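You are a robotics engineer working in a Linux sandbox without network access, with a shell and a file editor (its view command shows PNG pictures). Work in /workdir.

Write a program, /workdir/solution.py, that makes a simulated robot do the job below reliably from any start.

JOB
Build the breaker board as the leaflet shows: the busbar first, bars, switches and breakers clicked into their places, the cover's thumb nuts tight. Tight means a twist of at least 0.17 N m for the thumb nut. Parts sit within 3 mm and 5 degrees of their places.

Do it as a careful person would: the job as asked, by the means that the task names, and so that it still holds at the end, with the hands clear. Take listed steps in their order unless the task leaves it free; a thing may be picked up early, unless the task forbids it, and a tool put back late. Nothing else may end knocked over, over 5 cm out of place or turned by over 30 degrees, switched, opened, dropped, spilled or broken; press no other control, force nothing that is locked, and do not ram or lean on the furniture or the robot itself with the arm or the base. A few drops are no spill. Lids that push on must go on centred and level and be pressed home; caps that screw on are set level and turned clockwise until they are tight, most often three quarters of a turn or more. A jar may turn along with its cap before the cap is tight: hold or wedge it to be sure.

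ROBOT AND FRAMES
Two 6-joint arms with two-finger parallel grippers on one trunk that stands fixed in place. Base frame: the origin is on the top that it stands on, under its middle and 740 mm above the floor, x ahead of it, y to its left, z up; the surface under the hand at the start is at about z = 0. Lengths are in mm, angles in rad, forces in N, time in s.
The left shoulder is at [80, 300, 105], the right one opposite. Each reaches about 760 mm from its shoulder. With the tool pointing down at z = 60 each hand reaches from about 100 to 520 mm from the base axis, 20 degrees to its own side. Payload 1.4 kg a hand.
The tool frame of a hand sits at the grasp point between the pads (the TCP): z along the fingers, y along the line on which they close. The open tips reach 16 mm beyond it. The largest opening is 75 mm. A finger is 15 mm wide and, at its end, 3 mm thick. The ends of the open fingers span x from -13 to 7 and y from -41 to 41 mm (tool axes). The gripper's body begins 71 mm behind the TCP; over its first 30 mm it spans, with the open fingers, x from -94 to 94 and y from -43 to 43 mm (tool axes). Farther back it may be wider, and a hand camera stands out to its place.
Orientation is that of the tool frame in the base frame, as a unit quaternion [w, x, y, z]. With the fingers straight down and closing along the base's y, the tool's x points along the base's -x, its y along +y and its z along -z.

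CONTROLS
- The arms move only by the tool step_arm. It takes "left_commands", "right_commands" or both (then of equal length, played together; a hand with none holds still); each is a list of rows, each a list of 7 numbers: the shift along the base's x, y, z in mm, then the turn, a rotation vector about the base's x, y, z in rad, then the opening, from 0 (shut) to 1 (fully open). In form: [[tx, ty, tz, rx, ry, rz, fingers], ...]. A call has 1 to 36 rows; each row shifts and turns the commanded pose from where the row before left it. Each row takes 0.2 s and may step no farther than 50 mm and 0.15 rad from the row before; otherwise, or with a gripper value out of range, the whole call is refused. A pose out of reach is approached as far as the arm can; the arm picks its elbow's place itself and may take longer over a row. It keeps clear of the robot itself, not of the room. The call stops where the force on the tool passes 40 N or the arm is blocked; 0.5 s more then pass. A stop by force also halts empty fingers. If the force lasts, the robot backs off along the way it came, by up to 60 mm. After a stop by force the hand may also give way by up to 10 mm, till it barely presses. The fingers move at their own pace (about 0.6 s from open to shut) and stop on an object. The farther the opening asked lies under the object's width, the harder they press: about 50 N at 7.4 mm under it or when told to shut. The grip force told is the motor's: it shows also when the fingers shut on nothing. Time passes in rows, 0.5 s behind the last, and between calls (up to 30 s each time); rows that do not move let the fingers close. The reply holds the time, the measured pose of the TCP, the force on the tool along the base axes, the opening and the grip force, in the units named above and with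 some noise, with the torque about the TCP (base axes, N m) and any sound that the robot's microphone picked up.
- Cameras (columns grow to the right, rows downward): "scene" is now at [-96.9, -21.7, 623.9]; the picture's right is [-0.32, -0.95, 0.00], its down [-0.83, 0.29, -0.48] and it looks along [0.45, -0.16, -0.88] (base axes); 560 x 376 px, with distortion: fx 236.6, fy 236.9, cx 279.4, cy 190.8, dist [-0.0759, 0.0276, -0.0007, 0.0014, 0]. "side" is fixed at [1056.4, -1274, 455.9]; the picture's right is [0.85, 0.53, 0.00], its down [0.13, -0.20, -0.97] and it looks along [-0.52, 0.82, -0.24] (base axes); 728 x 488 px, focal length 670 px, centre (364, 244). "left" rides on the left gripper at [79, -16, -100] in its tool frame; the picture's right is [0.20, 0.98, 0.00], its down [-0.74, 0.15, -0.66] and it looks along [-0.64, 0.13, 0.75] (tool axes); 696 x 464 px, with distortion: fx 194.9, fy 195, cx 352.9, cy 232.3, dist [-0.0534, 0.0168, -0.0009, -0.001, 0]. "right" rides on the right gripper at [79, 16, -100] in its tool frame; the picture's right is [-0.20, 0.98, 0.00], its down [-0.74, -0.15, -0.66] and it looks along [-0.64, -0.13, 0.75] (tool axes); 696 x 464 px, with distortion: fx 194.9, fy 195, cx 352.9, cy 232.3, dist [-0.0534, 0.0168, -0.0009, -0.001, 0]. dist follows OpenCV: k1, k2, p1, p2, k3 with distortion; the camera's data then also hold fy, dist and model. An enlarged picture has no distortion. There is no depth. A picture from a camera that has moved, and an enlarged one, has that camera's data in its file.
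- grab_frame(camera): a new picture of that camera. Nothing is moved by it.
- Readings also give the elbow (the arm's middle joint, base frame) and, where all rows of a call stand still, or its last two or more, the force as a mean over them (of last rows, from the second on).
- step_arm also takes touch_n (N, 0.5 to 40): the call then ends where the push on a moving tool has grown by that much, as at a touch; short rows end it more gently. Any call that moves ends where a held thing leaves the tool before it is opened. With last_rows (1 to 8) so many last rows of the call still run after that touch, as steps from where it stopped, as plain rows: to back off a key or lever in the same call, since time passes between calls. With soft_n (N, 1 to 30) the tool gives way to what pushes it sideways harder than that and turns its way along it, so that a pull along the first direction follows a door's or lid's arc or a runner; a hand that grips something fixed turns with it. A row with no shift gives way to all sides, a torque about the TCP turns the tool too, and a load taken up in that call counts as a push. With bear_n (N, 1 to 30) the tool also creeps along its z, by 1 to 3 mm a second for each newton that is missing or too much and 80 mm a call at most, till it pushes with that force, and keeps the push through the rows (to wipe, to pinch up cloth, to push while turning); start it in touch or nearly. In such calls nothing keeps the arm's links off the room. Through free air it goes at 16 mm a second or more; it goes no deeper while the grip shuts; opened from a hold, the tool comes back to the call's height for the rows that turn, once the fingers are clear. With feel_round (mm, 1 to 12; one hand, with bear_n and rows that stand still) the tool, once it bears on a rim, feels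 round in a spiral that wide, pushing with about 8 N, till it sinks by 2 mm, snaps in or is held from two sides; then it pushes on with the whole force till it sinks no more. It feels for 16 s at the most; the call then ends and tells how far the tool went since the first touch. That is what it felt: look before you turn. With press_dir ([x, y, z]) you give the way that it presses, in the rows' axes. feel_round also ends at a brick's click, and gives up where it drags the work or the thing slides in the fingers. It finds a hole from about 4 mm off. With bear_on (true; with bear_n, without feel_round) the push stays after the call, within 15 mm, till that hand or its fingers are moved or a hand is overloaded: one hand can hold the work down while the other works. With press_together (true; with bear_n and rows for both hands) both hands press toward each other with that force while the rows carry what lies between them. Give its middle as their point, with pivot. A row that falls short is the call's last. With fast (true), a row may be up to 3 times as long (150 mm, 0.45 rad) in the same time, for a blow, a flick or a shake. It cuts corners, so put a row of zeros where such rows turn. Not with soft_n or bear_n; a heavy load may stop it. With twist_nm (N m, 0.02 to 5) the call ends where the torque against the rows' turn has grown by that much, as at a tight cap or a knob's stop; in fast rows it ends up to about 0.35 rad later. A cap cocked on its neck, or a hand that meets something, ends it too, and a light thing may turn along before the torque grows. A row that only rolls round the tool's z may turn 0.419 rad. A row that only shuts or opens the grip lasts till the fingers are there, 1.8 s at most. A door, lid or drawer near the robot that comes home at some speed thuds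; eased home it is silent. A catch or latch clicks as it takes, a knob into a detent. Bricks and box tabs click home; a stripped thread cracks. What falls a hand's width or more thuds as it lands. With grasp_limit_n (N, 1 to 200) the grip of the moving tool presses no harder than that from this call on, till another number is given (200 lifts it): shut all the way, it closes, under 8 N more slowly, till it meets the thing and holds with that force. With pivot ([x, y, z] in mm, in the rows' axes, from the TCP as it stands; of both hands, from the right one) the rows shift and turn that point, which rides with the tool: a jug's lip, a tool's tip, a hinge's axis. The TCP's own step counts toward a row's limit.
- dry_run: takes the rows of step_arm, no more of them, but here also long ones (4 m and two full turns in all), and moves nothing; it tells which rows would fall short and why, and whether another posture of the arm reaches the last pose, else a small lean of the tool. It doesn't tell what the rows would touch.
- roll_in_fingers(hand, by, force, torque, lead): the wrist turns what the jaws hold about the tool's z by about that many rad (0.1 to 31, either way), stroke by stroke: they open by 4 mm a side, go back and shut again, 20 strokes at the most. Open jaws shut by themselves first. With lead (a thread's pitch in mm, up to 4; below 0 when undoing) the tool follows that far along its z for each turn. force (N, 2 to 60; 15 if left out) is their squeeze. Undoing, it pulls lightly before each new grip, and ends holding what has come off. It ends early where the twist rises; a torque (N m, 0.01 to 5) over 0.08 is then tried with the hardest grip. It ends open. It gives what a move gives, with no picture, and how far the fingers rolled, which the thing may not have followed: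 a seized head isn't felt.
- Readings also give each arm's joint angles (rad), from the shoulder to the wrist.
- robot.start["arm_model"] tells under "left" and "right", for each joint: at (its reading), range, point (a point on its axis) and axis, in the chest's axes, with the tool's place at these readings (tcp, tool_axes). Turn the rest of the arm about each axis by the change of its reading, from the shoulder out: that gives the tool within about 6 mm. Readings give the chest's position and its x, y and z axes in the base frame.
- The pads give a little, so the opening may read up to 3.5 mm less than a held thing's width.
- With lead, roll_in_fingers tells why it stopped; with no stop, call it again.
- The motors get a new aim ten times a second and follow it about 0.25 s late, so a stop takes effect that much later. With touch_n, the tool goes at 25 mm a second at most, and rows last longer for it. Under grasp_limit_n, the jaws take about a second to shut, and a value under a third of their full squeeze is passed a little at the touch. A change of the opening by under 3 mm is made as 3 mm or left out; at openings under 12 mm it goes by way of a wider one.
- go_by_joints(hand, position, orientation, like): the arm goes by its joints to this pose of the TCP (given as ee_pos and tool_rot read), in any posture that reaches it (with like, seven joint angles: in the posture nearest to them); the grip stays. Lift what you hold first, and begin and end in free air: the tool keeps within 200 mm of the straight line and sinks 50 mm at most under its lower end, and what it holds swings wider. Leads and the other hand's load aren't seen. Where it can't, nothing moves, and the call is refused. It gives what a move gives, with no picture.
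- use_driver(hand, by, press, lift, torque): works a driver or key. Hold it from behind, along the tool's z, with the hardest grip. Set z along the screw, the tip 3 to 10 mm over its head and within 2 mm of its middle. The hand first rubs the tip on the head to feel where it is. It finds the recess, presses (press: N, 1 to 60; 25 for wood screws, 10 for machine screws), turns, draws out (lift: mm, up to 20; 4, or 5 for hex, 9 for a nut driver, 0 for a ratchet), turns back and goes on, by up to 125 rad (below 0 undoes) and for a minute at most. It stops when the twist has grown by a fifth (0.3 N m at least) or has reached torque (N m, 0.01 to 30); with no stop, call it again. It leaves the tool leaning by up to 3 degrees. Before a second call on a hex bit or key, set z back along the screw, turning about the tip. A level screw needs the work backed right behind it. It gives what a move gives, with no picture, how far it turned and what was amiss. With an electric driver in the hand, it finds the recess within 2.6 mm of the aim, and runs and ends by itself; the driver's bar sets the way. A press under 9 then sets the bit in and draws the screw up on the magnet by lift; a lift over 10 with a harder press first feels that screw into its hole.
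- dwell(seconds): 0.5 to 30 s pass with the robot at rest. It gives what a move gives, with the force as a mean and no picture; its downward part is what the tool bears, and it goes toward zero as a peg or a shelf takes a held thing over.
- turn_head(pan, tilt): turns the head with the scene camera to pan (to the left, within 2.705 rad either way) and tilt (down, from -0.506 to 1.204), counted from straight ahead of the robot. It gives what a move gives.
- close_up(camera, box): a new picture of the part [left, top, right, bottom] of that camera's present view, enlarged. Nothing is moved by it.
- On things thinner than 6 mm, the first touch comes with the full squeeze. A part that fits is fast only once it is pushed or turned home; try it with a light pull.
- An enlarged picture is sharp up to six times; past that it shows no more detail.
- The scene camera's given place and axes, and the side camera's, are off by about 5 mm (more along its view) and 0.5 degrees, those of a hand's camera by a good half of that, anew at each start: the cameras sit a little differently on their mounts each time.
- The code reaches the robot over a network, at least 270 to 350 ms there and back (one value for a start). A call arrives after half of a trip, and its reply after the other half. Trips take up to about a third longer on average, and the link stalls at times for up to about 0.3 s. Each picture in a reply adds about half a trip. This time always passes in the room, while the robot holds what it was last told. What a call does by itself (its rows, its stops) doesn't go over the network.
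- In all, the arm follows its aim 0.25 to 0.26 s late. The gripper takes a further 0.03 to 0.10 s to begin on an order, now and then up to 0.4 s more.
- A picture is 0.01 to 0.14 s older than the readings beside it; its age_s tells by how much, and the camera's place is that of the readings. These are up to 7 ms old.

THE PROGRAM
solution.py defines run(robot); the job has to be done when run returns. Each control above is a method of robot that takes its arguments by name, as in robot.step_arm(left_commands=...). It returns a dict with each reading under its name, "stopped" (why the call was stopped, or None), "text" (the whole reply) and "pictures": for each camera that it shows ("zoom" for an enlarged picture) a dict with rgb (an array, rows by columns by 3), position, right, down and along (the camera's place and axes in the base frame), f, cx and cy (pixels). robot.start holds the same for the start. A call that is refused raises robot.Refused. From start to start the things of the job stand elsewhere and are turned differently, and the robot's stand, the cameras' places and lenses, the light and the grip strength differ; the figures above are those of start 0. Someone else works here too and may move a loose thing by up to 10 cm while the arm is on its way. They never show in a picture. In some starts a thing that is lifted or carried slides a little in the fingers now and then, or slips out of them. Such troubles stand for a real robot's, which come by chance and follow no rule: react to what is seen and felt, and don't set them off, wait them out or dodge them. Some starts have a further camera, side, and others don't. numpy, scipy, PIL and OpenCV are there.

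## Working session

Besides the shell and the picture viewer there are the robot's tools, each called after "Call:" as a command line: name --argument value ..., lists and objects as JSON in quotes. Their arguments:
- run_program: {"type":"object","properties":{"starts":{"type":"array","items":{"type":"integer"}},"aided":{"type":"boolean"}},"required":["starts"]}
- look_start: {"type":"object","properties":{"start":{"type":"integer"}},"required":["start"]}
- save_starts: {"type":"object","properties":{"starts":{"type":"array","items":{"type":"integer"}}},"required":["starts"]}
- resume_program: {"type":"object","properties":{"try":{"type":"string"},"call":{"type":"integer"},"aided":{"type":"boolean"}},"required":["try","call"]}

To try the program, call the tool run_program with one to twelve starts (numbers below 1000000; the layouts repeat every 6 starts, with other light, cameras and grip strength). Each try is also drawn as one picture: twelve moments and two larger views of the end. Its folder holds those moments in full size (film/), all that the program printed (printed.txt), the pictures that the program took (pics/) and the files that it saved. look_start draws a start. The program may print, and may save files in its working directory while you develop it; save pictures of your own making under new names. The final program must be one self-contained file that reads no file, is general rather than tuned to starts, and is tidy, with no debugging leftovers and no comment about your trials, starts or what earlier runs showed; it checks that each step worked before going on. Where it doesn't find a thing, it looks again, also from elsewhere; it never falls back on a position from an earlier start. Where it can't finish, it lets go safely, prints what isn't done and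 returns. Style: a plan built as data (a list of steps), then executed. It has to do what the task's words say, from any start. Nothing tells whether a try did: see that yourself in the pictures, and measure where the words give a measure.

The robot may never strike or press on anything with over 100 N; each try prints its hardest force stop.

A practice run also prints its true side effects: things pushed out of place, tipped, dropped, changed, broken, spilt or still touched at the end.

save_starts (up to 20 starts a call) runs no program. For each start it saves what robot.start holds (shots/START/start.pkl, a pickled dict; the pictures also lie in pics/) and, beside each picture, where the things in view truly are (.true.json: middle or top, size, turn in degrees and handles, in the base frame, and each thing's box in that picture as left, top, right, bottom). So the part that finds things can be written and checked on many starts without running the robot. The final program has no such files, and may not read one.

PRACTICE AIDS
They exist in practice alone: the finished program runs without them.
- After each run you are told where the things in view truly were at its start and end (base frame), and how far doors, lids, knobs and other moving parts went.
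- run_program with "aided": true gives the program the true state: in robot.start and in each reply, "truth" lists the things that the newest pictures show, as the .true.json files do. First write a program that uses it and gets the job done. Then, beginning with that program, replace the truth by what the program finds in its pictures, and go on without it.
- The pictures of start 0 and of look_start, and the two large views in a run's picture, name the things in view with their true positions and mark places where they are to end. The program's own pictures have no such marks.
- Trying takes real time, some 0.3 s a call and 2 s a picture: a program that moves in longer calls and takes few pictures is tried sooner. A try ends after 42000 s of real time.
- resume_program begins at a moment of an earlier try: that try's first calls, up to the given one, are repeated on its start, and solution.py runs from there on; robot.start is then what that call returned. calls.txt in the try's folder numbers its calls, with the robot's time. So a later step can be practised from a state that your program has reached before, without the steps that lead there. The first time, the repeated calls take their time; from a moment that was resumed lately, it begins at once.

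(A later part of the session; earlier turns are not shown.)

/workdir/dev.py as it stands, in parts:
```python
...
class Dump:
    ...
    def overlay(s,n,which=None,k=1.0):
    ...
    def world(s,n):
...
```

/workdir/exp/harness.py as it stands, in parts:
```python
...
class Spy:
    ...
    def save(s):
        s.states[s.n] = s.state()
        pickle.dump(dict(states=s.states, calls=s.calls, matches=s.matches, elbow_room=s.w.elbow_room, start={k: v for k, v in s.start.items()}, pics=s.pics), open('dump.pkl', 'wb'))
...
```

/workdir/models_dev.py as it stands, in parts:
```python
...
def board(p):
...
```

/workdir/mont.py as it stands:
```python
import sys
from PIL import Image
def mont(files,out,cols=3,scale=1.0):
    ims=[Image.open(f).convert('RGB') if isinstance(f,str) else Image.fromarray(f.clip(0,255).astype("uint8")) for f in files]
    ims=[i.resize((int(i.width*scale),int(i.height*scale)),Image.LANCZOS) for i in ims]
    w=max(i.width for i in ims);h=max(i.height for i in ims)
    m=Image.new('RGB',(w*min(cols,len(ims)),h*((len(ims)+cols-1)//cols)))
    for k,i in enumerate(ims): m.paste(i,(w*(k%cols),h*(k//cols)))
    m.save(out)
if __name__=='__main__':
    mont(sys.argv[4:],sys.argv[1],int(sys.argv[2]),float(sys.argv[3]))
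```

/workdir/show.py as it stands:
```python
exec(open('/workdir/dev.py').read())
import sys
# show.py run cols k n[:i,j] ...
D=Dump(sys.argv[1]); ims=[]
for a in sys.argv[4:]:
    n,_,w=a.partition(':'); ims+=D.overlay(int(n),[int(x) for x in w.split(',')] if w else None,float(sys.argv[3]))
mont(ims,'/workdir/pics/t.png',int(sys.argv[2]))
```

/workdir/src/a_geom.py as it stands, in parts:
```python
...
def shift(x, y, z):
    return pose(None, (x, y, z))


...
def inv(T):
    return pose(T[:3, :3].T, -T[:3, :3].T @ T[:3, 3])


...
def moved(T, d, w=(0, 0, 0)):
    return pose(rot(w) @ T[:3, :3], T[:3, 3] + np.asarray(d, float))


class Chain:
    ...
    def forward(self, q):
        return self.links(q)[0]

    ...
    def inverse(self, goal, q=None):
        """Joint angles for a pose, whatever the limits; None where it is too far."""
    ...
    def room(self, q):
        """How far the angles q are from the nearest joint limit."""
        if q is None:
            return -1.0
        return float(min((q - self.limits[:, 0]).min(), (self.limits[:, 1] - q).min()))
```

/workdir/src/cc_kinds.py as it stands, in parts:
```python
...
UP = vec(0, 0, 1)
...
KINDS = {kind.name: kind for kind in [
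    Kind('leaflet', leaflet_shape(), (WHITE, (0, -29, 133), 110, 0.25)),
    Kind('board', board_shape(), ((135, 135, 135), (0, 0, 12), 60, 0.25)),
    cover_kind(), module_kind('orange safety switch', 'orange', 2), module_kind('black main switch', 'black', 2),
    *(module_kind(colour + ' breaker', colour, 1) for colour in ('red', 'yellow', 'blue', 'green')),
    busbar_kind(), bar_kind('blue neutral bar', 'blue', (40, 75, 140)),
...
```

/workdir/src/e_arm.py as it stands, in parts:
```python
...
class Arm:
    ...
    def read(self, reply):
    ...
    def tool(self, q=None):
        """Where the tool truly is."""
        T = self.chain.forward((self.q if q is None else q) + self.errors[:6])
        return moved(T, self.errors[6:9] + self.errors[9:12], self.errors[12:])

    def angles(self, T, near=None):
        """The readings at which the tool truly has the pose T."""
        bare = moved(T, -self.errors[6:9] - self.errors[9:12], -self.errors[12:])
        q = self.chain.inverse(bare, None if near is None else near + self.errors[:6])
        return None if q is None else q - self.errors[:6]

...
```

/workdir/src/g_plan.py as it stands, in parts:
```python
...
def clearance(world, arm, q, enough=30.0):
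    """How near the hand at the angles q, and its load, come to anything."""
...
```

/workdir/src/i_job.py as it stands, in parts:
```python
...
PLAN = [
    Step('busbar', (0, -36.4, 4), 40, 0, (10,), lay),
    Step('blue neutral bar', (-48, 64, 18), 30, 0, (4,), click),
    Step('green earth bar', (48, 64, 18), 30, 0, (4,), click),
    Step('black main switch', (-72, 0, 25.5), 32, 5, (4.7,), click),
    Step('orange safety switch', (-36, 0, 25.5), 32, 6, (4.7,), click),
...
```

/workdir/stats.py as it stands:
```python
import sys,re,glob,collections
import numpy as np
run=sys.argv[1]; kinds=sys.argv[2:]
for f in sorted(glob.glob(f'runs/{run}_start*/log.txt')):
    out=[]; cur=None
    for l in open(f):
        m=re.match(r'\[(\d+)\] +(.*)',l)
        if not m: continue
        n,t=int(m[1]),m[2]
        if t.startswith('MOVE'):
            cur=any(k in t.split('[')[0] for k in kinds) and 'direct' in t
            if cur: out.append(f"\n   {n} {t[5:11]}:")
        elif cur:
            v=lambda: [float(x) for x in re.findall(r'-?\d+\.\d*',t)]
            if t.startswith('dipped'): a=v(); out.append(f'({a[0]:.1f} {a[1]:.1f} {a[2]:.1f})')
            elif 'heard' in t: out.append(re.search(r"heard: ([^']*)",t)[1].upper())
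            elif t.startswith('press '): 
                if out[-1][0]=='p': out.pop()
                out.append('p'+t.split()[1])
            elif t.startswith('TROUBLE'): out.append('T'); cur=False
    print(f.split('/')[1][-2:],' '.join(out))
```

```bash
cd /workdir && python3 stats.py 028 'switch' 'breaker' | sed 's/p[0-9]* SNAP p/S/g; s/0\.0/0/g' | awk '{ if (gsub(/\(/,"(")>1 || $0 ~ /^[0-9]|POP| T/) print }' | cut -c1-260;  python3 stats.py 028 'switch' 'breaker' | grep -c "^ "
```

```text
30 
   793 black : T 
   1215 blue b: (1.0 -0.2 1.2) p30 POP, SNAP, POP p35 POP S20 SNAP S20 
   1410 green : (0.5 -0.7 9.0) (1.3 -0.6 3.1) p15 POP p20 SNAP, SNAP p25
31 
   586 green : (0.5 -1.6 8.9) (0.6 -0 1.0) S20
32 
   679 green : (0.5 -0.4 6.5) (0.3 -0.2 1.1) S25 T
33 
   755 blue b: (1.2 -0.2 1.1) p25 SNAP, POP p35 SNAP, POP p40 SNAP 
   837 blue b: (1.6 -0.3 1.3) S20 POP p35 POP S30 T
34 
   221 black : T 
   620 blue b: (1.2 -0.2 1.2) S30 POP p20 POP p45 SNAP SNAP 
   709 green : (1.6 -1.5 8.3) (1.4 -0.5 3.8) p35 SNAP, POP S35
35 
   513 yellow: (1.1 -0.2 1.0) S20 POP p30 POP p40 T
36 
   206 black : T 
   306 orange: T
37 
   1250 green : (0.5 -1.1 6.7) (0.9 0 0.9) S15
38 
   167 black : (0.5 -4.5 5.2) (0.4 -0.1 1.1) S30 
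   664 green : (0.4 -1.6 8.6) (0.5 -0.1 1.0) S15
39 
   197 black : T 
   237 black : (0.9 -0.4 12.2) (-3.7 -0.3 10) (0.6 0.2 1.4) S15 
   424 red br: T 
   625 yellow: (1.5 -0.2 2.6) p40 POP (1.1 0 1.8) S25 SNAP p30 
   780 blue b: POP (1.0 -0.4 1.2) p15 SNAP, POP S25 SNAP 
   847 green : (0.7 -0.4 7.7) (1.0 -0.4 1.4) S40 POP p15 POP S25 SNAP
40 
   224 black : T 
   262 black : T 
   298 black : T 
   335 black : T 
   370 black : T 
   408 black : T
41 
   645 yellow: (0.9 0 1.0) p25 SNAP, POP p40 T 
   813 yellow: (1.3 -0.1 1.1) p35 SNAP, SNAP, POP p40 POP, SNAP S30 
   1035 blue b: (1.2 -0.1 1.0) p40 POP S25 POP (0.7 0.3 1.7) p20 SNAP, SNAP p25 
   1140 green : (0.7 -1.3 8.8) POP SNAP (1.6 0.3 4.7) (1.1 0.1 1.0) T
89
```

```bash
cd /workdir && python3 stats.py 028 'busbar' 'cover' 'nut' | sed 's/0\.0/0/g' | cut -c1-260
```

```text
30 
   18 busbar: (1.5 -0.9 -0.1) p30 
   1530 cover : (0.6 -1.3 12.4) (0.2 -1.6 9.9) (1.3 -0.8 2.3) p10 
   1615 thumb : (-0 -0.4 7.9) p10 
   1699 thumb : (-0.9 1.1 13.7) (-2.1 0.5 13.7) (-2.2 2.2 13.8) (-3.5 0.2 6.7) p10
31 
   18 busbar: (0.9 -0.2 0) p30 
   670 cover : (0 -1.8 12.6) (-1.1 -0.4 9.5) (0.3 0.7 1.5) p10 
   771 thumb : (0.1 0.6 11.2) (1.6 0.4 4.6) p10 
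   891 thumb : (0.5 0.4 13.1) (-2.7 0.5 6.3) p10
32 
   18 busbar: (0.2 1.5 9.4) (-0 -0.9 0.1) p30 
   802 cover : (-0 -1.4 14.5) (-0.6 -0.8 10.6) (-2.8 1.0 11.9) (-1.7 0.9 11.4) (-2.4 0.2 13.7) (-1.0 -1.2 15.2) (-0.7 -1.3 9.4) (0.7 0.3 10) (0.7 1.0 1.3) p10 
   1081 thumb : (0.6 -0.3 4.3) p10 
   1167 thumb : (0.3 -0.3 4.1) p10
33 
   18 busbar: (0.4 -0.2 -0.7) p30
34 
   18 busbar: (1.1 0.1 -0.7) p30 
   815 cover : (-0.1 -1.6 12.0) (-0.5 -0.8 8.9) (1.0 0.2 1.7) p10 
   914 thumb : T 
   932 thumb : (1.4 -0.9 3.6) p10 
   1050 thumb : T 
   1092 thumb : (0.7 -0.4 4.7) p10
35 
   18 busbar: (0.4 -0.9 0.5) p30
36 
   18 busbar: (0.7 -0.4 -0.7) p30
37 
   18 busbar: (1.3 -0.7 -0.7) p30 
   1306 cover : (-0.5 -1.0 11.6) (-2.4 0.4 7.4) (-1.3 1.4 3.0) p10 
   1420 thumb : (0.2 -0.8 14.0) (-2.2 0.9 7.3) p10 
   1540 thumb : (-0.7 1.8 13.0) (-3.1 0.4 6.0) p10
38 
   18 busbar: (0.7 0.7 4.5) p30 
   777 cover : (-0.6 -0.7 15.5) (0 -1.1 4.7) p10 
   834 thumb : (0.4 0.7 10.7) (0.3 0.3 4.2) p10 
   942 thumb : (0.3 -0.2 4.4) p10
39 
   18 busbar: (1.7 -0 -0.8) p30
40 
   18 busbar: (0.2 -0.4 -0) p30
41 
   18 busbar: (0.8 -1.1 0.1) p30
```

```bash
cd /workdir && ./lg 028 35 535 640 'find|match|travel' | sed 's/step_arm None//' | cut -c1-130 | head -70
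```

```text
[535] lined True [1. 0.5 8.9 0.6 -0.3 -0.1] 
[540] lined True [1. 0.6 9.2 0.6 -0.3 -0.3] 
[541] truth yellow breaker [417.0, -162.0, 64.0] -45.0 {'tilt': 1, 'foot_top_z': [26.0, 101.0]} 
[546] dipped [1.1 -0.2 1. -0.5 0. -0.4] [-1.7 -0.8 5.3] 
[547] press 10 [0. -0.1 7.1] [-0. -0. 0.] 
[548] truth yellow breaker [417.0, -162.0, 63.0] -45.0 {'tilt': 1, 'foot_top_z': [26.0, 101.0]} 
[548] press 15 [0.3 0.2 11.5] [-0.1 -0. -0.1] 
[549] !  ['heard: snap'] 
[549] press 20 [0.7 0.1 18.2] [0.2 0.2 0.1] 
[550] truth yellow breaker [417.0, -162.0, 62.0] -45.0 {'tilt': 1, 'foot_top_z': [25.0, 100.0]} 
[550] !  ['heard: pop'] 
[554] press 10 [-3.1 -2.2 2.6] [0.5 -0.7 0. ] 
[555] press 15 [-2.2 -1.3 9.2] [0.5 -0.6 0.1] 
[556] press 20 [-1.7 -1. 14.3] [0.3 -0.5 0. ] 
[557] press 25 [-2.3 -1.1 19.2] [0.2 -0.7 -0.1] 
[558] truth red breaker [403.0, -149.0, 62.0] -45.0 {'tilt': 0, 'foot_top_z': [25.0, 100.0]} 
[558] press 30 [-1.6 -0.6 24. ] [0.2 -0.6 -0.1] 
[559] truth orange safety switch [384.0, -130.0, 62.0] -45.0 {'tilt': 0, 'foot_top_z': [25.0, 100.0]} 
[559] truth red breaker [403.0, -149.0, 62.0] -46.0 {'tilt': 0, 'foot_top_z': [25.0, 100.0]} 
[559] !  ['heard: pop'] 
[559] press 35 [0.1 0.9 29.7] [-0.2 -0.1 -0.1] 
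[560] truth yellow breaker [416.0, -162.0, 62.0] -45.0 {'tilt': 0, 'foot_top_z': [25.0, 100.0]} 
[560] press 40 [1.6 1.1 36.5] [-0.3 0.5 -0. ] 
[561] ! step_arm stopped in row 3 (right hand): the force on the tool passed its limit at 41 N (the readings are from after the st
[561] press 45 [2.3 0.6 40.3] [-0.1 0.2 0. ] 
[566] press 10 [-3.5 -1.8 7.6] [0.3 -0.5 0. ] 
[567] press 15 [-1.8 -0.8 13.8] [0.3 -0.4 0. ] 
[568] press 20 [-1.6 -0.5 19.4] [0.2 -0.3 -0. ] 
[569] press 25 [-2. -0.8 23.5] [0.2 -0.4 0. ] 
[570] press 30 [-1.1 -0.4 28.3] [0.1 -0.3 0. ] 
[571] press 35 [-2.5 -1.1 34.1] [0.1 -0.3 0. ] 
[572] ! step_arm stopped in row 3 (right hand): the arm was blocked (hand on something outside); the commanded pose is now the mea
[572] press 40 [-3.1 -0.2 37.4] [0.1 -0.2 0.1] 
[577] press 10 [-3.7 -2. 7.2] [0.5 -0.7 0. ] 
[578] press 15 [-2.1 -0.9 14.6] [0.4 -0.5 0. ] 
[579] press 20 [-2.6 -1.2 19.6] [0.3 -0.5 0.1] 
[580] press 25 [-2.1 -0.7 24.3] [0.2 -0.4 0.1] 
[581] press 30 [-0.9 -0.1 29.3] [0.1 -0.2 -0. ] 
[582] press 35 [-2.8 -1. 34.1] [0.1 -0.2 -0. ] 
[583] ! step_arm stopped in row 3 (right hand): the arm was blocked (hand on something outside); the commanded pose is now the mea
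[583] press 40 [-2.7 -0.2 37.6] [0.1 -0.1 0.1] 
[588] press 10 [-2.5 -1.4 7.6] [0.3 -0.4 0. ] 
[589] press 15 [-2.4 -0.6 14.6] [0.2 -0.4 0. ] 
[590] press 20 [-3.1 -1.3 19.7] [0.2 -0.4 0.1] 
[591] press 25 [-3.1 -1.7 24.1] [0.2 -0.5 0.1] 
[592] press 30 [-4.5 -2. 27.5] [0.3 -0.6 0. ] 
[593] press 35 [-6.7 -2.1 32.5] [0.3 -0.9 -0.1] 
[594] ! step_arm stopped in row 3 (right hand): the arm was blocked (hand on something outside); the commanded pose is now the mea
[594] press 40 [-4.7 -1.3 36.3] [0.1 -0.2 0.2] 
[599] press 10 [-2.9 -2.2 7.1] [0.6 -0.8 0.1] 
[600] press 15 [-1.4 -1.1 15.7] [0.4 -0.5 0.1] 
[601] press 20 [-2.6 -1.5 19.8] [0.3 -0.4 0. ] 
[602] press 25 [-2.4 -1.2 24.3] [0.3 -0.4 0. ] 
[603] press 30 [-2.6 -1.1 28.1] [0.2 -0.4 0. ] 
[604] press 35 [-3.6 -1.4 32.8] [0.2 -0.5 0. ] 
[605] ! step_arm stopped in row 3 (right hand): the arm was blocked (hand on something outside); the commanded pose is now the mea
[605] press 40 [-2.7 -0.9 38.5] [0.2 -0.3 0.1] 
[610] press 10 [-2.6 -1.5 6.4] [0.5 -0.8 -0.1] 
[611] press 15 [-1.4 -0.3 14.6] [0.3 -0.5 0. ] 
[612] press 20 [-2.4 -1. 18.7] [0.2 -0.4 0.1] 
[613] press 25 [-2.5 -1. 23.6] [0.3 -0.4 0.1] 
[614] press 30 [-2.5 -0.9 27.5] [0.2 -0.5 0. ] 
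[615] press 35 [-2.8 -0.9 34.7] [0.2 -0.4 -0. ] 
[616] ! step_arm stopped in row 3 (right hand): the arm was blocked (hand on something outside); the commanded pose is now the mea
[616] press 40 [-2.6 -0.6 37.9] [0.1 -0.3 0.1] 
[621] press 10 [-4.6 -2. 5.9] [0.6 -0.9 -0.1] 
[622] press 15 [-2.8 -1.8 13.4] [0.5 -0.7 0. ] 
[623] press 20 [-4. -1.5 18.4] [0.4 -0.7 0. ] 
[624] press 25 [-3.7 -1.6 23.5] [0.4 -0.7 0.1] 
[625] press 30 [-4.6 -2. 27.3] [0.4 -0.7 0. ] 
```

```bash
cd /workdir && ./lg 028 35 513 530 'find|match|travel|truth' | cut -c1-130; python3 show.py 028_start35 2 1.0 546:0,1 && echo ok; grep -h "in hand" runs/028_start*/log.txt | awk '$NF>40' | sed 's/.*in hand//' | tr -d '[]' | python3 -c "
import sys,numpy as np
a=np.array([[float(x) for x in l.split()] for l in sys.stdin]); print(len(a), a.mean(0).round(2), a.std(0).round(2))"
```

```text
[513] seated red breaker [0.7 -0.1 0.1 -0.1 -1.2 -0.1] 
[513] STEP 6 yellow breaker t=876 
[513] MOVE yellow breaker [255.5 -38.8] right cost 1.8 tip [-2. 0. 50.] tilt 13 lean 0 w 45 direct 
[521] at grasp [0.8 -0.1 0.5 0.2 0.1 0.2] [-0.9 0.2 -0.7] 
[525] in hand [0.3 0.2 1.1 -0. -0.1 0.2] 44.4 
ok
126 [ 2.000e-01  1.000e-02  8.000e-02 -2.000e-02 -1.300e-01 -1.000e-02
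  4.449e+01] [1.   0.33 1.15 0.29 0.44 0.22 0.12]
```

View /workdir/pics/t.png

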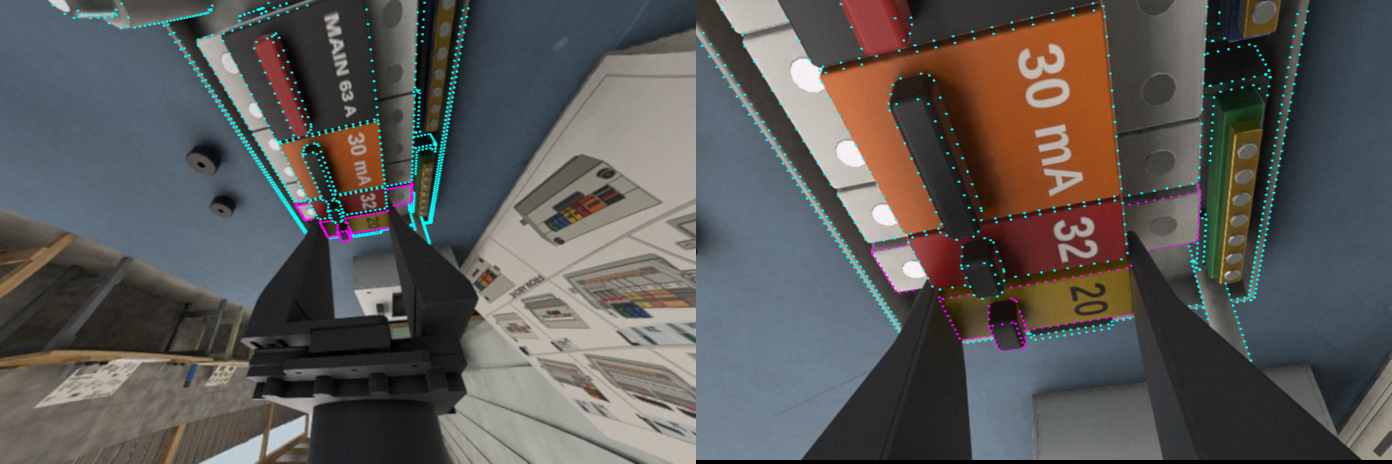

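```bash
cd /workdir && ./lg 028 40 224 238 | cut -c1-140; ./lg 028 33 920 933 | cut -c1-140 | tail -5;  ./lg 028 39 424 438 | tail -4; ./lg 028 41 1230 1246 | tail -5;  ./lg 028 39 915 961 'find|truth|match' | tail -12
```

```text
[224] match board [(0.61, 1334)] [-0.3 0.6 0.1 -0. -0.2 0.2] 
[224] match green earth bar [(0.35, 811)] [0. -0.1 1.4 -0.5 -0.2 0.3] 
[224] seated green earth bar [0. -0.1 1.4 -0.5 -0.2 0.3] 
[224] STEP 3 black main switch t=318 
[224] MOVE black main switch [302.9 97.2] left cost 3.5 tip [-2. 0. 50.] tilt 20 lean 0 w 45 direct 
[224] travel right [216. -608. 121.] height 120 spare 1.0 margins [10. 22.] 
[225] travel left [293. 117. 107.] height 120 spare 1 margins [22. 19.] 
[228] match black main switch [(0.79, 716)] [-1.3 -5.5 -2.4 -2.4 0.8 0.8] 
[231] match black main switch [(0.78, 714)] [-0.3 1.4 -0. -0.1 -0. 0.3] 
[234] at grasp [-0.1 0.7 -0.6 -0.1 0.5 -0.3] [-0.1 0.2 0.1] 
[238] match black main switch [(0.66, 654)] [0.3 1. 0.5 0. -0.1 0.1] 
[238] in hand [1.2 0.1 0.8 0.1 -0.8 -0.4] 44.6 
[238] TROUBLE it is out of reach 
[928] press 30 [0. 0. 30.1] [0. 0. 0.] 
[933] match board [(0.5, 903)] [0.3 1.5 -0. 0.2 -0.2 0.1] 
[933] match blue breaker [(0.48, 187)] [0.4 -0.2 -0. -0.3 -0.4 -0.1] 
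[933] seated blue breaker [0.4 -0.2 -0. -0.3 -0.4 -0.1] 
[933] TROUBLE it is out of reach 
[434] at grasp [-0.3 -0.4 -0.3 -0. 0.2 0.1] [-1.4 0. 0.7] 
[438] match red breaker [(0.44, 493)] [0.5 -1.3 0.7 -0.1 -0.2 -0.1] 
[438] in hand [0.5 -0.4 0.5 -0.1 -0.4 -0.1] 44.5 
[438] TROUBLE it is out of reach 
[1241] dipped [1.1 0.1 1. -0.3 1.2 -0. ] [-2.5 -1. 4. ] 
[1246] match board [(0.55, 847)] [-0.2 0.8 0.6 0.2 -0.1 0.1] 
[1246] match green breaker [(0.68, 282)] [0.7 0.3 0.7 0. -0.2 -0.7] 
[1246] seated green breaker [0.6 0.3 0.7 0. -0.2 -0.7] 
[1246] TROUBLE it is out of reach 
[924] travel right [610. -274. 109.] height 120 spare 1.0 margins [2. 11.] 
[928] TROUBLE out of reach 
[930] travel right [206. -606. 121.] height 0 spare 1 margins [22 22] 
[942] STEP 11 cover t=1560 
[942] MOVE cover [690.4 -299.6] right cost 21.1 tip [-24. -48. 68.] tilt 48 lean 0 w 14 [520. -410.] 
[942] travel right [610. -274. 109.] height 120 spare 1 margins [22. 11.] 
[943] TROUBLE the arm was stopped on its way 
[945] travel right [207. -606. 122.] height 0 spare -0.9 margins [22 22] 
[957] STEP 11 cover t=1593 
[957] MOVE cover [690.3 -299.5] right cost 24.2 tip [-24. -48. 68.] tilt 48 lean 0 w 14 [520. -410.] 
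[957] travel right [610. -274. 109.] height 120 spare 1 margins [22. 11.] 
[961] TROUBLE out of reach 
```

```bash
cd /workdir && python3 - <<'E'
exec(open('dev.py').read())
for s,ns in ((30,(810,1502,1504)),(32,(758,)),(35,(123,138)),(36,(224,)),(39,(213,943)),(41,(353,))):
    D=Dump(f'028_start{s}')
    for n in ns:
        c=[c for c in D.calls if c[0]==n][0]; r=c[3]; side=[k for k in c[2] if 'commands' in k][0][:-9]
        print(s,n,side,len(c[2][side+'_commands']),'|',[l[:230] for l in r['text'].split('\n') if not l.startswith(('t:','left_','right_','chest','head','truth','left ','right '))])
E
```

```text
30 810 left 25 | ['stops so far: 1, the hardest at 40 N', 'stopped in row 25 (left hand): the force on the tool passed its limit at 40 N (the readings are from after the stop); the commanded pose is now the measured one']
30 1502 right 17 | ['stops so far: 7, the hardest at 43 N']
30 1504 right 10 | ['stops so far: 7, the hardest at 43 N']
32 758 right 29 | []
35 123 right 30 | []
35 138 right 18 | []
36 224 left 28 | []
39 213 left 24 | []
39 943 right 29 | []
41 353 right 32 | ['stops so far: 1, the hardest at 40 N']
```

```bash
cd /workdir && python3 - <<'E'
exec(open('dev.py').read())
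np.set_printoptions(precision=3,suppress=True,linewidth=170)
for s,ns in ((30,(810,1502,1504)),(32,(758,)),(35,(123,138)),(36,(224,)),(39,(213,943)),(41,(353,))):
    D=Dump(f'028_start{s}')
    for n in ns:
        c=[c for c in D.calls if c[0]==n][0]; r=c[3]; side=[k for k in c[2] if 'commands' in k][0][:-9]
        w=D.world(n-1); a=[a for a in w.arms if a.side==side][0]; T=a.chain.forward(a.q+a.lag); q=a.q
        for row in c[2][side+'_commands']: T=moved(T,row[:3],row[3:6]); q=a.chain.inverse(T,q)
        b=[a for a in D.world(n).arms if a.side==side][0]
        print(s,n,side,'q',b.q.round(2),'cmd-q',(q-b.q), 'F',b.force.round(), 'held',b.held and b.held.kind.name)
print(a.chain.limits.T)
E
```

```text
30 810 left q [0.95 0.88 0.61 1.3  1.63 0.19] cmd-q [ 0.012 -0.036 -0.006 -0.024  0.    -0.007] F [-2.  2. -3.] held black main switch
30 1502 right q [-0.41  0.59  1.22  0.89  1.22 -0.54] cmd-q [ 0.001 -0.048  0.058 -0.089 -0.021 -0.009] F [ 4. -1. -2.] held cover
30 1504 right q [-0.41  1.    0.39  1.46  0.99 -1.06] cmd-q [-0.001 -0.063  0.213 -0.102 -0.    -0.009] F [ 0.  1. -2.] held cover
32 758 right q [0.06 0.97 0.47 1.28 2.08 0.83] cmd-q [-0.004 -0.012  0.046 -0.037 -0.012  0.011] F [-3.  0. -1.] held None
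35 123 right q [-0.31  1.11  0.35  1.44  1.5   0.56] cmd-q [ 0.005 -0.01   0.079 -0.06   0.011 -0.019] F [-2.  0.  1.] held None
35 138 right q [-0.3   1.13  0.31  1.47  1.48  0.55] cmd-q [-0.001 -0.069  0.185 -0.132  0.006  0.017] F [-1. -0.  0.] held None
36 224 left q [0.95 0.95 0.42 1.39 1.62 0.17] cmd-q [ 0.011 -0.016  0.056 -0.027  0.004 -0.008] F [-2.  2. -3.] held black main switch
39 213 left q [0.96 0.92 0.49 1.35 1.6  0.11] cmd-q [ 0.002 -0.107  0.139 -0.094 -0.003  0.022] F [ 2. -4. -1.] held black main switch
39 943 right q [0.2  0.97 0.56 1.15 2.27 0.92] cmd-q [-0.004  0.065 -0.079  0.066 -0.007  0.028] F [-2.  0.  0.] held None
41 353 right q [0.25 0.7  0.78 1.53 1.68 0.69] cmd-q [ 0.087  0.158  0.083 -0.111  0.072  0.419] F [-3. -1. -3.] held green earth bar
[[-2.583 -1.536  0.035 -1.536  0.035 -2.059]
 [ 3.019  2.059  3.054  1.536  3.107  2.059]]
```

```bash
cd /workdir && python3 - <<'E'
exec(open('dev.py').read())
np.set_printoptions(precision=2,suppress=True,linewidth=170)
D=Dump('028_start30'); n=810
c=[c for c in D.calls if c[0]==n][0]; w=D.world(n-1); a=w.arms[1]; T=a.chain.forward(a.q+a.lag); q=a.q
for i,row in enumerate(c[2]['left_commands']):
    T=moved(T,row[:3],row[3:6]); q=a.chain.inverse(T,q)
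    if i>16: print(i,T[:3,3].round(),q,round(clearance(w,a,q),1))
print(c[3]['left_ee_pos'],c[3]['left_elbow'],a.errors)
print('--- out of reach')
for s,n,step in ((40,238,3),(39,438,5)):
    D=Dump(f'028_start{s}'); w=D.world(n); a=[a for a in w.arms if a.held][0]; st=PLAN[step]; seat=w.board.T@shift(*st.place)
    for aside,h in((0,0),(0,st.rise),(2*st.aside,st.rise)):
        T=seat@shift(aside,0,h)@inv(a.held.in_hand); print(s,a.side,aside,h,a.angles(T),a.room(T))
for s,n in ((33,933),(41,1246)):
    D=Dump(f'028_start{s}'); w=D.world(n)
    for name,place in w.built[-4:]:
        T=w.board.T@shift(*place)@KINDS[name].pushing.T; print(s,place,[round(a.room(T),2) for a in w.arms],[round(a.room(moved(T,35*UP)),2) for a in w.arms])
E
./lg 028 30 793 835 | tail -12
```

```text
17 [366. -66. 163.] [0.88 0.69 0.74 1.31 1.65 0.22] 30.0
18 [364. -79. 160.] [0.9  0.74 0.67 1.33 1.64 0.21] 30.0
19 [361. -91. 155.] [0.92 0.79 0.6  1.34 1.64 0.2 ] 30.0
20 [ 357. -104.  151.] [0.94 0.84 0.53 1.36 1.64 0.19] 24.3
21 [ 353. -116.  145.] [0.96 0.89 0.46 1.38 1.63 0.18] 19.5
22 [ 353. -116.  133.] [0.96 0.95 0.4  1.42 1.63 0.18] 18.1
23 [ 353. -117.  134.] [0.96 0.84 0.61 1.28 1.63 0.18] 20.0
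24 [ 353. -117.  134.] [0.96 0.84 0.61 1.28 1.63 0.18] 20.0
[354.4, -108.4, 113.3] [189.0, 119.0, 274.1] [ 0.    0.01  0.01  0.04 -0.01 -0.02  3.47 -2.07  0.11  0.06 -0.05  0.29  0.    0.   -0.  ]
--- out of reach
40 left 0 0 [0.93 0.84 0.78 1.22 1.59 0.16] 0.32026513900505194
40 left 0 32 [0.93 0.94 0.46 1.43 1.59 0.16] 0.10349694154929256
40 left 10 32 None -1.0
39 left 0 0 [0.95 0.85 0.78 0.94 1.6  0.11] 0.5915369676916546
39 left 0 32 [0.95 0.93 0.49 1.14 1.6  0.11] 0.39116926129613394
39 left 12 32 None -1.0
33 (9, 0, 25.5) [0.22, -1.0] [0.07, -1.0]
33 (27, 0, 25.5) [0.2, -1.0] [0.05, -1.0]
33 (45, 0, 25.5) [0.18, -1.0] [0.02, -1.0]
33 (63, 0, 25.5) [0.15, -1.0] [-0.01, -1.0]
41 (27, 0, 25.5) [0.19, -1.0] [0.04, -1.0]
41 (45, 0, 25.5) [0.16, -1.0] [0.01, -1.0]
41 (63, 0, 25.5) [0.13, -1.0] [-0.02, -1.0]
41 (81, 0, 25.5) [0.1, -1.0] [-0.07, -1.0]
[809] travel left [353. -107. 122.] height 145 spare 1 margins [22. 19.] 
[810] ! step_arm stopped in row 25 (left hand): the force on the tool passed its limit at 40 N (the readings are from after the stop); the commanded pose is now the measu
[810] TROUBLE the arm was stopped on its way 
[811] travel left [246. 75. 86.] height 145 spare 0.7 margins [12. 22.] 
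[814] match black main switch [(0.66, 650)] [-0.5 -0. 0. -0.2 0.4 0.2] 
[814] match green breaker [(0.44, 81)] [1.3 -0.3 -0.2 -0.1 -0.1 0.1] 
[817] put down [1.3 2.6 1.4 0.2 0.4 0.3] [-1.9 3.4 4.5] 
[822] match black main switch [(0.78, 711)] [1.7 -1.1 -0.7 -0.8 -0.6 -0.1] 
[822] travel left [388. 290. 115.] height 170 spare 1.0 margins [13. 22.] 
[834] STEP 3 black main switch t=1192 
[834] MOVE black main switch [255.1 71.1] right cost 1.5 tip [-2. 0. 50.] tilt 0 lean 0 w 45 direct 
[834] travel right [254. 72. 111.] height 0 spare -0.8 margins [22. 21.] 
```

```bash
cd /workdir && ./lg 028 36 306 329 'find|match' | cut -c1-150; python3 - <<'E'
exec(open('/workdir/dev.py').read())
D=Dump('028_start36'); w=D.world(326); a=w.arms[0]; print(a.q,a.tool()[:3,3],a.tool()[:3,2],a.opening,a.grip); print([ (h,round(a.room(moved(a.tool(),h*UP),a.q),2)) for h in (0,10,25)])
for n in range(318,328):
    c=[c for c in D.calls if c[0]==n][0]; print(n,c[1],len(c[2].get('right_commands',[])),c[3].get('right_ee_pos'),c[3].get('right_width'),c[3].get('right_finger_force'))
E
```

```text
[306] seated black main switch [0.4 -0.3 -0.4 0. -0.1 0.3] 
[306] STEP 4 orange safety switch t=490 
[306] MOVE orange safety switch [224.1 -232.6] right cost 0.0 tip [-2. 0. 50.] tilt 6 lean 0 w 45 direct 
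[306] travel right [221. -225. 111.] height 145 spare 1.0 margins [10. 20.] 
[321] at grasp [-0.6 0.9 -3.5 -1.3 -0.1 0.2] [0.9 -0.6 0.2] 
[322] truth orange safety switch [214.0, -238.0, 37.0] -66.0 {'tilt': 0, 'foot_top_z': [0.0, 75.0]} 
[323] truth orange safety switch [211.0, -239.0, 60.0] -66.0 {'tilt': 1, 'foot_top_z': [22.0, 97.0]} 
[325] in hand [-1.7 -1.5 -3.8 -1.3 0.2 0.6] 44.5 
[325] travel right [403. -133. 127.] height 200 spare 1.0 margins [22. 13.] 
[326] truth orange safety switch [226.0, -234.0, 37.0] -66.0 {'tilt': 0, 'foot_top_z': [0.0, 75.0]} 
[326] ! step_arm stopped in row 5 (right hand): the held thing left the tool; the commanded pose is now the measured one ['stopped in row 5 (right han
[326] TROUBLE a part has slipped out of the fingers 
[327] TROUBLE out of reach 
[328] TROUBLE out of reach 
[329] TROUBLE out of reach 
[ 0.21 -0.48  1.98  1.5   1.66  1.41] [ 225.39 -231.45  174.78] [ 0.17 -0.05 -0.98] 0.0 7.0
[(0, 0.04), (10, 0.0), (25, -0.05)]
318 step_arm 2 [213.0, -239.5, 63.4] 60.8 0.0
319 step_arm 2 [214.1, -237.7, 67.4] 60.8 0.0
320 step_arm 2 [213.5, -240.1, 63.5] 60.8 0.0
321 step_arm 2 [215.0, -238.9, 69.0] 60.8 0.1
322 step_arm 3 [215.0, -238.9, 69.0] 44.5 50.2
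323 step_arm 5 [212.6, -239.3, 91.6] 44.5 49.8
324 grab_frame 0 None None None
325 close_up 0 None None None
326 step_arm 29 [216.4, -238.2, 174.0] 0.0 38.4
327 step_arm 3 [216.3, -238.0, 173.9] 6.0 0.1
```

```bash
cd /workdir && cat > fr.py <<'E'
exec(open('dev.py').read())
np.set_printoptions(precision=0,suppress=True,linewidth=170)
rows=[]
for s in range(30,42):
    D=Dump(f'028_start{s}'); w=D.world(0) if 0 in D.states else D.world(min(D.states))
    for ai,side in enumerate(('right','left')):
        ch=w.arms[ai].chain; prev=None
        for n,name,k,r in D.calls:
            if name!='step_arm' or side+'_commands' not in k or n not in D.states: continue
            a0=D.states[n-1]['arms'][ai]; a1=D.states[n]['arms'][ai]; R=k[side+'_commands']
            ok=not r.get('stopped') and len(R)<=3 and abs(a1['force'][2])<3 and abs(a0['force'][2])<3 and abs(a1['opening']-a0['opening'])<1
            c0=a0['q']+a0['lag']; T=ch.forward(c0)
            for row in R: T=moved(T,row[:3],row[3:6])
            c1=ch.inverse(T,c0) if len(R)<=3 else None; dq=a1['q']-a0['q']
            cur=(dq,c1-c0) if ok and c1 is not None else None
            if cur and prev:
                for j in range(6):
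                    if dq[j]*prev[0][j]<0 and min(abs(dq[j]),abs(prev[0][j]))>0.0015 and prev[0][j]*prev[1][j]>0 and dq[j]*cur[1][j]>0:
                        rows.append((s,ai,j,500*(cur[1][j]-dq[j])*np.sign(dq[j]),np.linalg.norm(ch.forward(a1['q'])[:2,3]-ch.points[0][:2]),1000*abs(dq[j])))
            prev=cur
A=np.array(rows); np.save('fr.npy',A)
for s in range(30,42):
    print(s,' '.join(f'{np.median(x):4.0f}±{np.std(x):2.0f}({len(x):2d})' if len(x) else '     -     ' for j in range(6) for x in [A[(A[:,0]==s)&(A[:,2]==j)&(A[:,1]==0),3]]))
for lo,hi in((100,220),(220,300),(300,360),(360,420),(420,600)):
    print(lo,' '.join(f'{np.median(x):4.0f}±{np.std(x):2.0f}({len(x):3d})' if len(x) else '     -      ' for j in range(6) for x in [A[(A[:,4]>lo)&(A[:,4]<hi)&(A[:,2]==j),3]]))
E
python3 fr.py; grep -h "lined" runs/028_start*/log.txt | awk '{print $3}' | sort | uniq -c;  grep -h "at grasp" runs/028_start*/log.txt | sed 's/.*at grasp//' | tr -d '[]' | python3 -c "
import sys,numpy as np
np.set_printoptions(suppress=True)
a=np.array([[float(x) for x in l.split()][:6] for l in sys.stdin]); print(len(a), a.std(0).round(2), np.abs(a).max(0))"
```

```text
    144 False
    337 True
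202 [0.9  0.57 0.95 0.35 0.37 0.24] [8.1 4.6 4.  1.4 1.7 0.8]Traceback (most recent call last):
  File "/workdir/fr.py", line 5, in <module>
    D=Dump(f'028_start{s}'); w=D.world(0) if 0 in D.states else D.world(min(D.states))
                               ~~~~~~~^^^
  File "<string>", line 146, in world
AttributeError: 'NoneType' object has no attribute 'shape' and no __dict__ for setting new attributes
```

```bash
cd /workdir && sed -i 's/w=D.world(0) if 0 in D.states else D.world(min(D.states))/w=D.world(30)/' fr.py && python3 fr.py
```

```text
30    1± 0( 6)   19± 6(52)   12± 5(85)   12± 2( 8)   13± 4(167)   14± 4(149)
31    2± 1( 7)   13± 5(74)   12± 4(18)   13± 4(13)   12± 4(103)   12± 3(119)
32    1± 1( 8)   20± 5(22)   14± 3(17)   10± 3(13)   12± 5(47)   14± 4(62)
33    2± 1( 4)   20± 7(15)    7± 5(23)    5± 0( 1)   13± 4(54)   14± 5(52)
34    2± 0( 4)   13± 5(35)   14± 4(24)   12± 4( 9)   12± 3(74)   12± 2(65)
35   -0± 0( 1)    9± 6(12)   10± 5(18)    5± 4( 7)   12± 3(58)   14± 3(15)
36    3± 2( 4)   11± 6( 8)   15± 7( 7)    6± 2( 5)    6± 4(20)   14± 4(11)
37    2± 1(10)   14± 5(72)   11± 4( 7)   11± 4(32)   12± 4(244)   12± 2(279)
38    1± 1( 4)   19± 5(23)   16± 3( 9)   12± 4(14)   13± 4(49)   14± 3(47)
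39    2± 0( 7)   15± 5(22)   12± 5(25)    5± 5( 5)   12± 4(36)   14± 3(29)
40    1± 0( 1)   19± 5( 4)   11± 5( 9)   10± 1( 2)   12± 3(45)   11± 2(44)
41    1± 0( 2)    8± 6(32)    6±12(49)    6± 5( 3)   12± 3(135)   14± 3(78)
100    2± 2( 25)   12± 2(107)    6± 1(  4)   12± 4( 18)   11± 4( 40)   12± 4( 40)
220    1± 1(  9)   14± 3(117)   13± 4(  3)    5± 4( 18)   12± 4( 71)   12± 3(103)
300    1± 1(  8)   19± 5( 38)   10± 4( 10)   11± 4( 25)   12± 3(157)   12± 3(125)
360    2± 1( 18)   19± 7( 98)   12± 5( 89)   11± 4( 45)   12± 4(473)   13± 3(405)
420    2± 1( 10)   19± 7( 69)   11± 8(193)    9± 4( 25)   13± 4(349)   13± 3(317)
```

```bash
cd /workdir && cat > fr2.py <<'E'
exec(open('dev.py').read())
import sys
D=Dump(sys.argv[1]); ch=D.world(30).arms[0].chain; a,b=int(sys.argv[2]),int(sys.argv[3])
a0=D.states[a]['arms'][0]; q0=a0['q']; c=q0+a0['lag']; T=ch.forward(c); last=q0
for n,name,k,r in D.calls:
    if a<n<=b and name=='step_arm':
        for row in k['right_commands']: T=moved(T,row[:3],row[3:6])
        c=ch.inverse(T,c); s=D.states[n]['arms'][0]; q=s['q']
        print(n,len(k['right_commands']),' | '.join(f'{1000*(c[j]-q[j]):4.0f}{1000*(q[j]-last[j]):+5.1f}' for j in range(6)), ' lag',(1000*s['lag']).round().astype(int)); last=q
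E
python3 fr2.py 028_start30 83 133
```

```text
84 3    6 +4.8 |   24 -0.0 |   18+17.6 |  -12-24.4 |  -14 -1.9 |  -14 -3.9  lag [  6  24  18 -14 -15 -15]
85 2    1 -0.7 |   26 +0.3 |   20 +0.2 |   -1 +0.0 |   12 +4.3 |   -3 +2.0  lag [ 2 24 20 -3 14 -4]
86 2    2 -2.6 |   28 +0.3 |   20 +3.2 |    2 +0.0 |  -15 -4.2 |   -0 +0.0  lag [  2  24  19  -1 -16  -1]
87 2    3 -1.4 |   22 +7.6 |    6 -1.1 |   -0 +2.1 |  -19 -1.2 |    0 -0.0  lag [  1  21   4  -1 -18   0]
88 2    0 +1.3 |  -19 -2.6 |  -10 -6.4 |    2 -0.6 |  -18 -8.7 |  -14 -3.9  lag [  0 -21 -15   0 -17 -16]
89 2    2 -0.7 |  -20 +0.2 |   24 +1.1 |    3 -1.0 |   13 +3.3 |   -1 -0.2  lag [  0 -23  19   1  16  -3]
90 2    1 +0.6 |  -22 -0.8 |   22 +6.6 |    2 +0.1 |    1 -0.3 |    2 +0.0  lag [  0 -24  18   0   3  -1]
91 2    1 +0.3 |  -24 -0.3 |  -13 -0.5 |    2 -0.3 |   -1 -1.1 |    2 +0.1  lag [  0 -24 -17   0   1   0]
92 2    1 -0.4 |  -25 -1.2 |    0 +0.5 |    2 -0.0 |   13 +1.2 |   16 +4.0  lag [  0 -24  -4   0  16  15]
93 2    1 -0.1 |  -26 -0.2 |    4 -0.3 |    2 -0.2 |    0 +0.0 |    5 -2.0  lag [  0 -24  -1   0   3   4]
96 2    2 -1.2 |  -28 +0.3 |   -4-10.0 |    1 +1.7 |   -1 -1.3 |    2 +0.1  lag [  1 -25 -14  -1   1   1]
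97 2    1 +0.6 |   -8 +0.3 |   23 +7.2 |    1 +0.0 |   -3 +0.6 |    1 -0.0  lag [ 0 -5 17  0  0  0]
98 2    3 -1.3 |   -4 -0.2 |  -10 -0.4 |    1 -0.3 |   -2 -0.3 |    1 +0.1  lag [  1  -1 -17   0   0   0]
99 2    1 +1.3 |   -3 -0.1 |    3 +0.1 |    1 +0.1 |  -17 -1.7 |   13 +4.0  lag [ -1   0  -3   0 -15  14]
100 2    3 -1.5 |   -3 -0.3 |    5 +0.3 |    3 -1.5 |   11 +2.8 |    4 -2.1  lag [ 1  0 -1  1 15  4]
101 2    1 +0.9 |   -3 +0.2 |    7 -0.4 |    1 +1.4 |  -16 -5.4 |  -13 -3.9  lag [  0   0   0  -1 -15 -15]
102 2    2 -0.7 |   -3 -0.1 |    6 +0.3 |    1 +0.3 |   12 +4.3 |   17 +3.9  lag [ 0  0  0  0 15 16]
103 2    2 +0.0 |   -3 +0.4 |   -7 -3.7 |    1 +0.1 |  -14 -6.0 |  -12 -5.0  lag [  0   0 -16   0 -15 -15]
104 2    2 +0.5 |   -3 -0.0 |    5 -0.1 |    1 -0.1 |   13 +3.8 |   -8 -6.0  lag [  0   0  -3   0  15 -14]
105 2    2 -0.5 |   -3 -0.1 |    8 -0.0 |    1 +0.0 |    3 -1.8 |   21 +2.0  lag [ 0  0 -1  0  4 16]
106 8    1 +0.7 |   33+13.7 |    8 +0.1 |   -1 +1.3 |   -2 +1.7 |    8 -0.0  lag [-1 36  0 -1 -1  3]
107 5    2 +0.1 |   45 +0.2 |    8 +0.2 |    0 +0.0 |   -1 -0.0 |    5 -0.0  lag [ 0 48  0  0  0  1]
110 2    2 -0.3 |  -25 -1.6 |   -0-24.2 |    7+26.5 |   -1 +0.1 |    5 +0.1  lag [  0 -23 -15  12   0   1]
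113 2    1 +1.5 |   19 +1.5 |   11 -0.0 |  -10-12.7 |   -1 +0.2 |   19 +3.9  lag [ -1  21  -3 -12   0  16]
114 2    1 -0.1 |  -22 -3.3 |   21+17.3 |    2 -2.6 |   14 +2.0 |   18 +4.9  lag [  0 -22  14  -1  16  16]
115 2    1 +0.3 |  -25 +0.4 |  -10 -3.2 |    2 +1.5 |   15 +0.9 |    6 +0.1  lag [  0 -24 -18  -1  17   3]
116 2    2 -0.3 |  -27 -0.0 |  -13 -2.0 |    3 +0.0 |    2 +0.1 |  -12 -2.0  lag [  0 -24 -20   0   3 -16]
117 2    1 +0.2 |  -28 -0.5 |   -2-12.6 |    3 -0.2 |   -1 -0.1 |    0 +0.0  lag [  0 -24 -14   0   1  -3]
118 2   -0 +1.6 |   -8 -0.2 |   22+15.9 |    2 +0.0 |   -2 +0.1 |    3 -0.0  lag [-1 -5 16  0  0 -1]
119 2    1 -0.7 |   -5 +0.9 |   -9 -5.0 |    2 +0.5 |   11 +5.5 |    3 -0.1  lag [  0  -1 -18   0  15   0]
120 2    2 -0.7 |  -24 -0.6 |    5 -0.2 |    2 +0.2 |  -17 -3.7 |   15 +3.9  lag [  0 -20  -3   0 -15  14]
123 2    2 -0.2 |  -25 -0.2 |    8 -0.6 |   -3 +4.5 |  -18 -4.9 |  -14 -3.9  lag [  0 -22   0  -2 -17 -16]
124 2    3 -1.2 |   -8 -0.0 |  -10 -0.1 |    1 -2.1 |  -14 -5.3 |   -1 +0.0  lag [  1  -4 -19   1 -15  -3]
125 2    1 +1.4 |   -4 +0.0 |    5 +0.3 |    1 +0.3 |   -6 +3.3 |   13 +4.9  lag [-1 -1 -4  0 -4 14]
126 2    1 +0.4 |   -3 -0.1 |   -8 -0.3 |    1 -0.3 |   -2 -0.2 |  -17 -2.9  lag [  0   0 -17   0  -1 -17]
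127 2    3 -1.7 |   -2 -1.2 |    5 +0.5 |    1 +0.1 |   10 +3.9 |   -4 -0.0  lag [ 1  1 -4  0 14 -3]
128 2    1 +1.2 |   16 +1.6 |   -8 -0.9 |    0 +0.3 |  -17 -5.7 |  -16 -2.1  lag [  0  20 -17   0 -16 -16]
129 2    2 -0.2 |    2 -1.6 |    5 +1.1 |    1 -0.2 |   11 +4.1 |   16 +2.0  lag [ 0  5 -4  0 15 16]
130 2    1 +0.8 |   17 +1.3 |   -9 -0.7 |    1 -0.2 |  -15 -4.3 |  -15 -1.9  lag [  0  20 -17   0 -14 -16]
131 2   -0 +1.5 |    1 -0.2 |    5 -0.1 |    1 +0.1 |   11 +6.2 |   14 +4.0  lag [-1  4 -3  0 15 16]
132 2    0 -0.1 |   -2 +0.0 |    8 +0.2 |    1 +0.2 |    9 +3.0 |    2 -0.0  lag [ 0  1 -1  0 15  3]
133 7    2 -1.6 |   38 +7.2 |    8 +0.1 |    1 +0.0 |   -1 -2.2 |   -1 +0.0  lag [ 2 40  0  0  5  1]
```

```bash
cd /workdir && ./lg 028 33 109 132 | grep -v travel | cut -c1-120; ./lg 028 37 744 750 | grep -v travel| cut -c1-120;  ./lg 028 39 128 131| grep -v travel| cut -c1-120; ./lg 028 41 116 152| grep -v travel| cut -c1-120; python3 - <<'E'
exec(open('/workdir/dev.py').read())
ims=[]
for s,n in((33,112),(37,750),(39,131),(41,119)):
    D=Dump(f'028_start{s}'); ims+=D.overlay(n,[1],0.8)
mont(ims,'/workdir/pics/t.png',2)
E
```

```text
[109] match board [(0.57, 1053)] [-1.1 1. 0.8 0.3 0.1 0. ] 
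[109] match blue neutral bar [(0.26, 876)] [0.4 -0.8 0.5 -0.5 -0.4 -0.1] 
[109] seated blue neutral bar [0.3 -0.8 0.5 -0.5 -0.3 -0.1] 
[109] STEP 2 green earth bar t=167 
[109] MOVE green earth bar [582.8 -491.2] right cost 3.0 tip [-3. 0. 5.] tilt 24 lean 0 w 12 direct 
[112] match green earth bar [(0.08, 729)] [33.5 3. 7.1 0.5 -0.2 3. ] 
[112] TROUBLE the green earth bar is not where it was 
[126] STEP 2 green earth bar t=186 
[126] MOVE green earth bar [582.8 -491.1] right cost 6.0 tip [-3. 0. 5.] tilt 24 lean 0 w 12 direct 
[129] match green earth bar [(0.26, 898)] [-1.6 4.1 2. 0.5 -0. 0.3] 
[132] match green earth bar [(0.26, 894)] [-1. -0.7 1. 0.3 0.2 -0.4] 
[744] match board [(0.63, 1012)] [-1. 1.2 1.3 0.1 0.1 0.2] 
[744] match blue neutral bar [(0.34, 745)] [-0.4 -0.2 1.7 -0.3 -0.1 0.1] 
[744] seated blue neutral bar [-0.3 -0.2 1.7 -0.3 -0.1 0.1] 
[744] STEP 2 green earth bar t=1030 
[744] MOVE green earth bar [524.8 -523.1] right cost 0.0 tip [-3. 0. 5.] tilt 12 lean 0 w 12 direct 
[747] match green earth bar [(0.46, 839)] [-5.2 2. -2.8 -0.6 1.2 1.1] 
[750] match green earth bar [(0.33, 909)] [4.1 1.8 6.5 0. -1.4 0. ] 
[750] surprise 62 
[750] TROUBLE the green earth bar is not where it was 
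[128] match board [(0.62, 983)] [-1.4 0.3 0.1 0.1 0.1 0.1] 
[128] match blue neutral bar [(0.31, 780)] [0.3 -0.5 0.7 -0.4 -0.3 0. ] 
[128] seated blue neutral bar [0.3 -0.5 0.7 -0.4 -0.2 0. ] 
[128] STEP 2 green earth bar t=203 
[128] MOVE green earth bar [566.5 -484.3] right cost 3.0 tip [-3. 0. 5.] tilt 24 lean 0 w 12 direct 
[131] match green earth bar [(0.16, 919)] [26.7 -3.6 1.6 -0.3 -0.6 0.6] 
[131] TROUBLE the green earth bar is not where it was 
[116] match board [(0.6, 1093)] [-1.7 0.8 1. 0.2 0.3 -0. ] 
[116] match blue neutral bar [(0.31, 902)] [0.1 -0.4 1.1 -0.1 -0.3 -0.1] 
[116] seated blue neutral bar [0.1 -0.4 1.1 -0.1 -0.3 -0.1] 
[116] STEP 2 green earth bar t=185 
[116] MOVE green earth bar [596.8 -454. ] right cost 15.1 tip [-26. 0. 7.] tilt 22 lean 12 w 12 [490. -440.] 
[119] match green earth bar [(0.06, 325)] [20.9 10.3 3.9 0.2 -0.3 -0.5] 
[119] TROUBLE the green earth bar is not where it was 
[133] STEP 2 green earth bar t=206 
[133] MOVE green earth bar [596.8 -454. ] right cost 16.7 tip [-3. 0. 7.] tilt 22 lean 12 w 12 [490. -440.] 
[136] match green earth bar [(0.41, 828)] [0.5 3.5 2.6 -0.5 -0.3 0.1] 
[136] match cover [(0.57, 419)] [1.2 2.8 0.4 0.7 0. 0.1] 
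[139] match green earth bar [(0.44, 827)] [-0.1 -0.7 1.6 -0.7 -0. -0.1] 
[144] ! step_arm stopped in row 2 (right hand): the force on the tool passed its limit at 40 N (the readings are from af
[148] at grasp [-8.1 4.6 -0.9 -1.4 -1. 0.1] [-0.5 0.9 -0.1] 
[152] match green earth bar [(0.2, 732)] [6.3 2.9 -0.6 0.6 0.2 -3.3] 
[152] TROUBLE the green earth bar does not sit well in the fingers 
```

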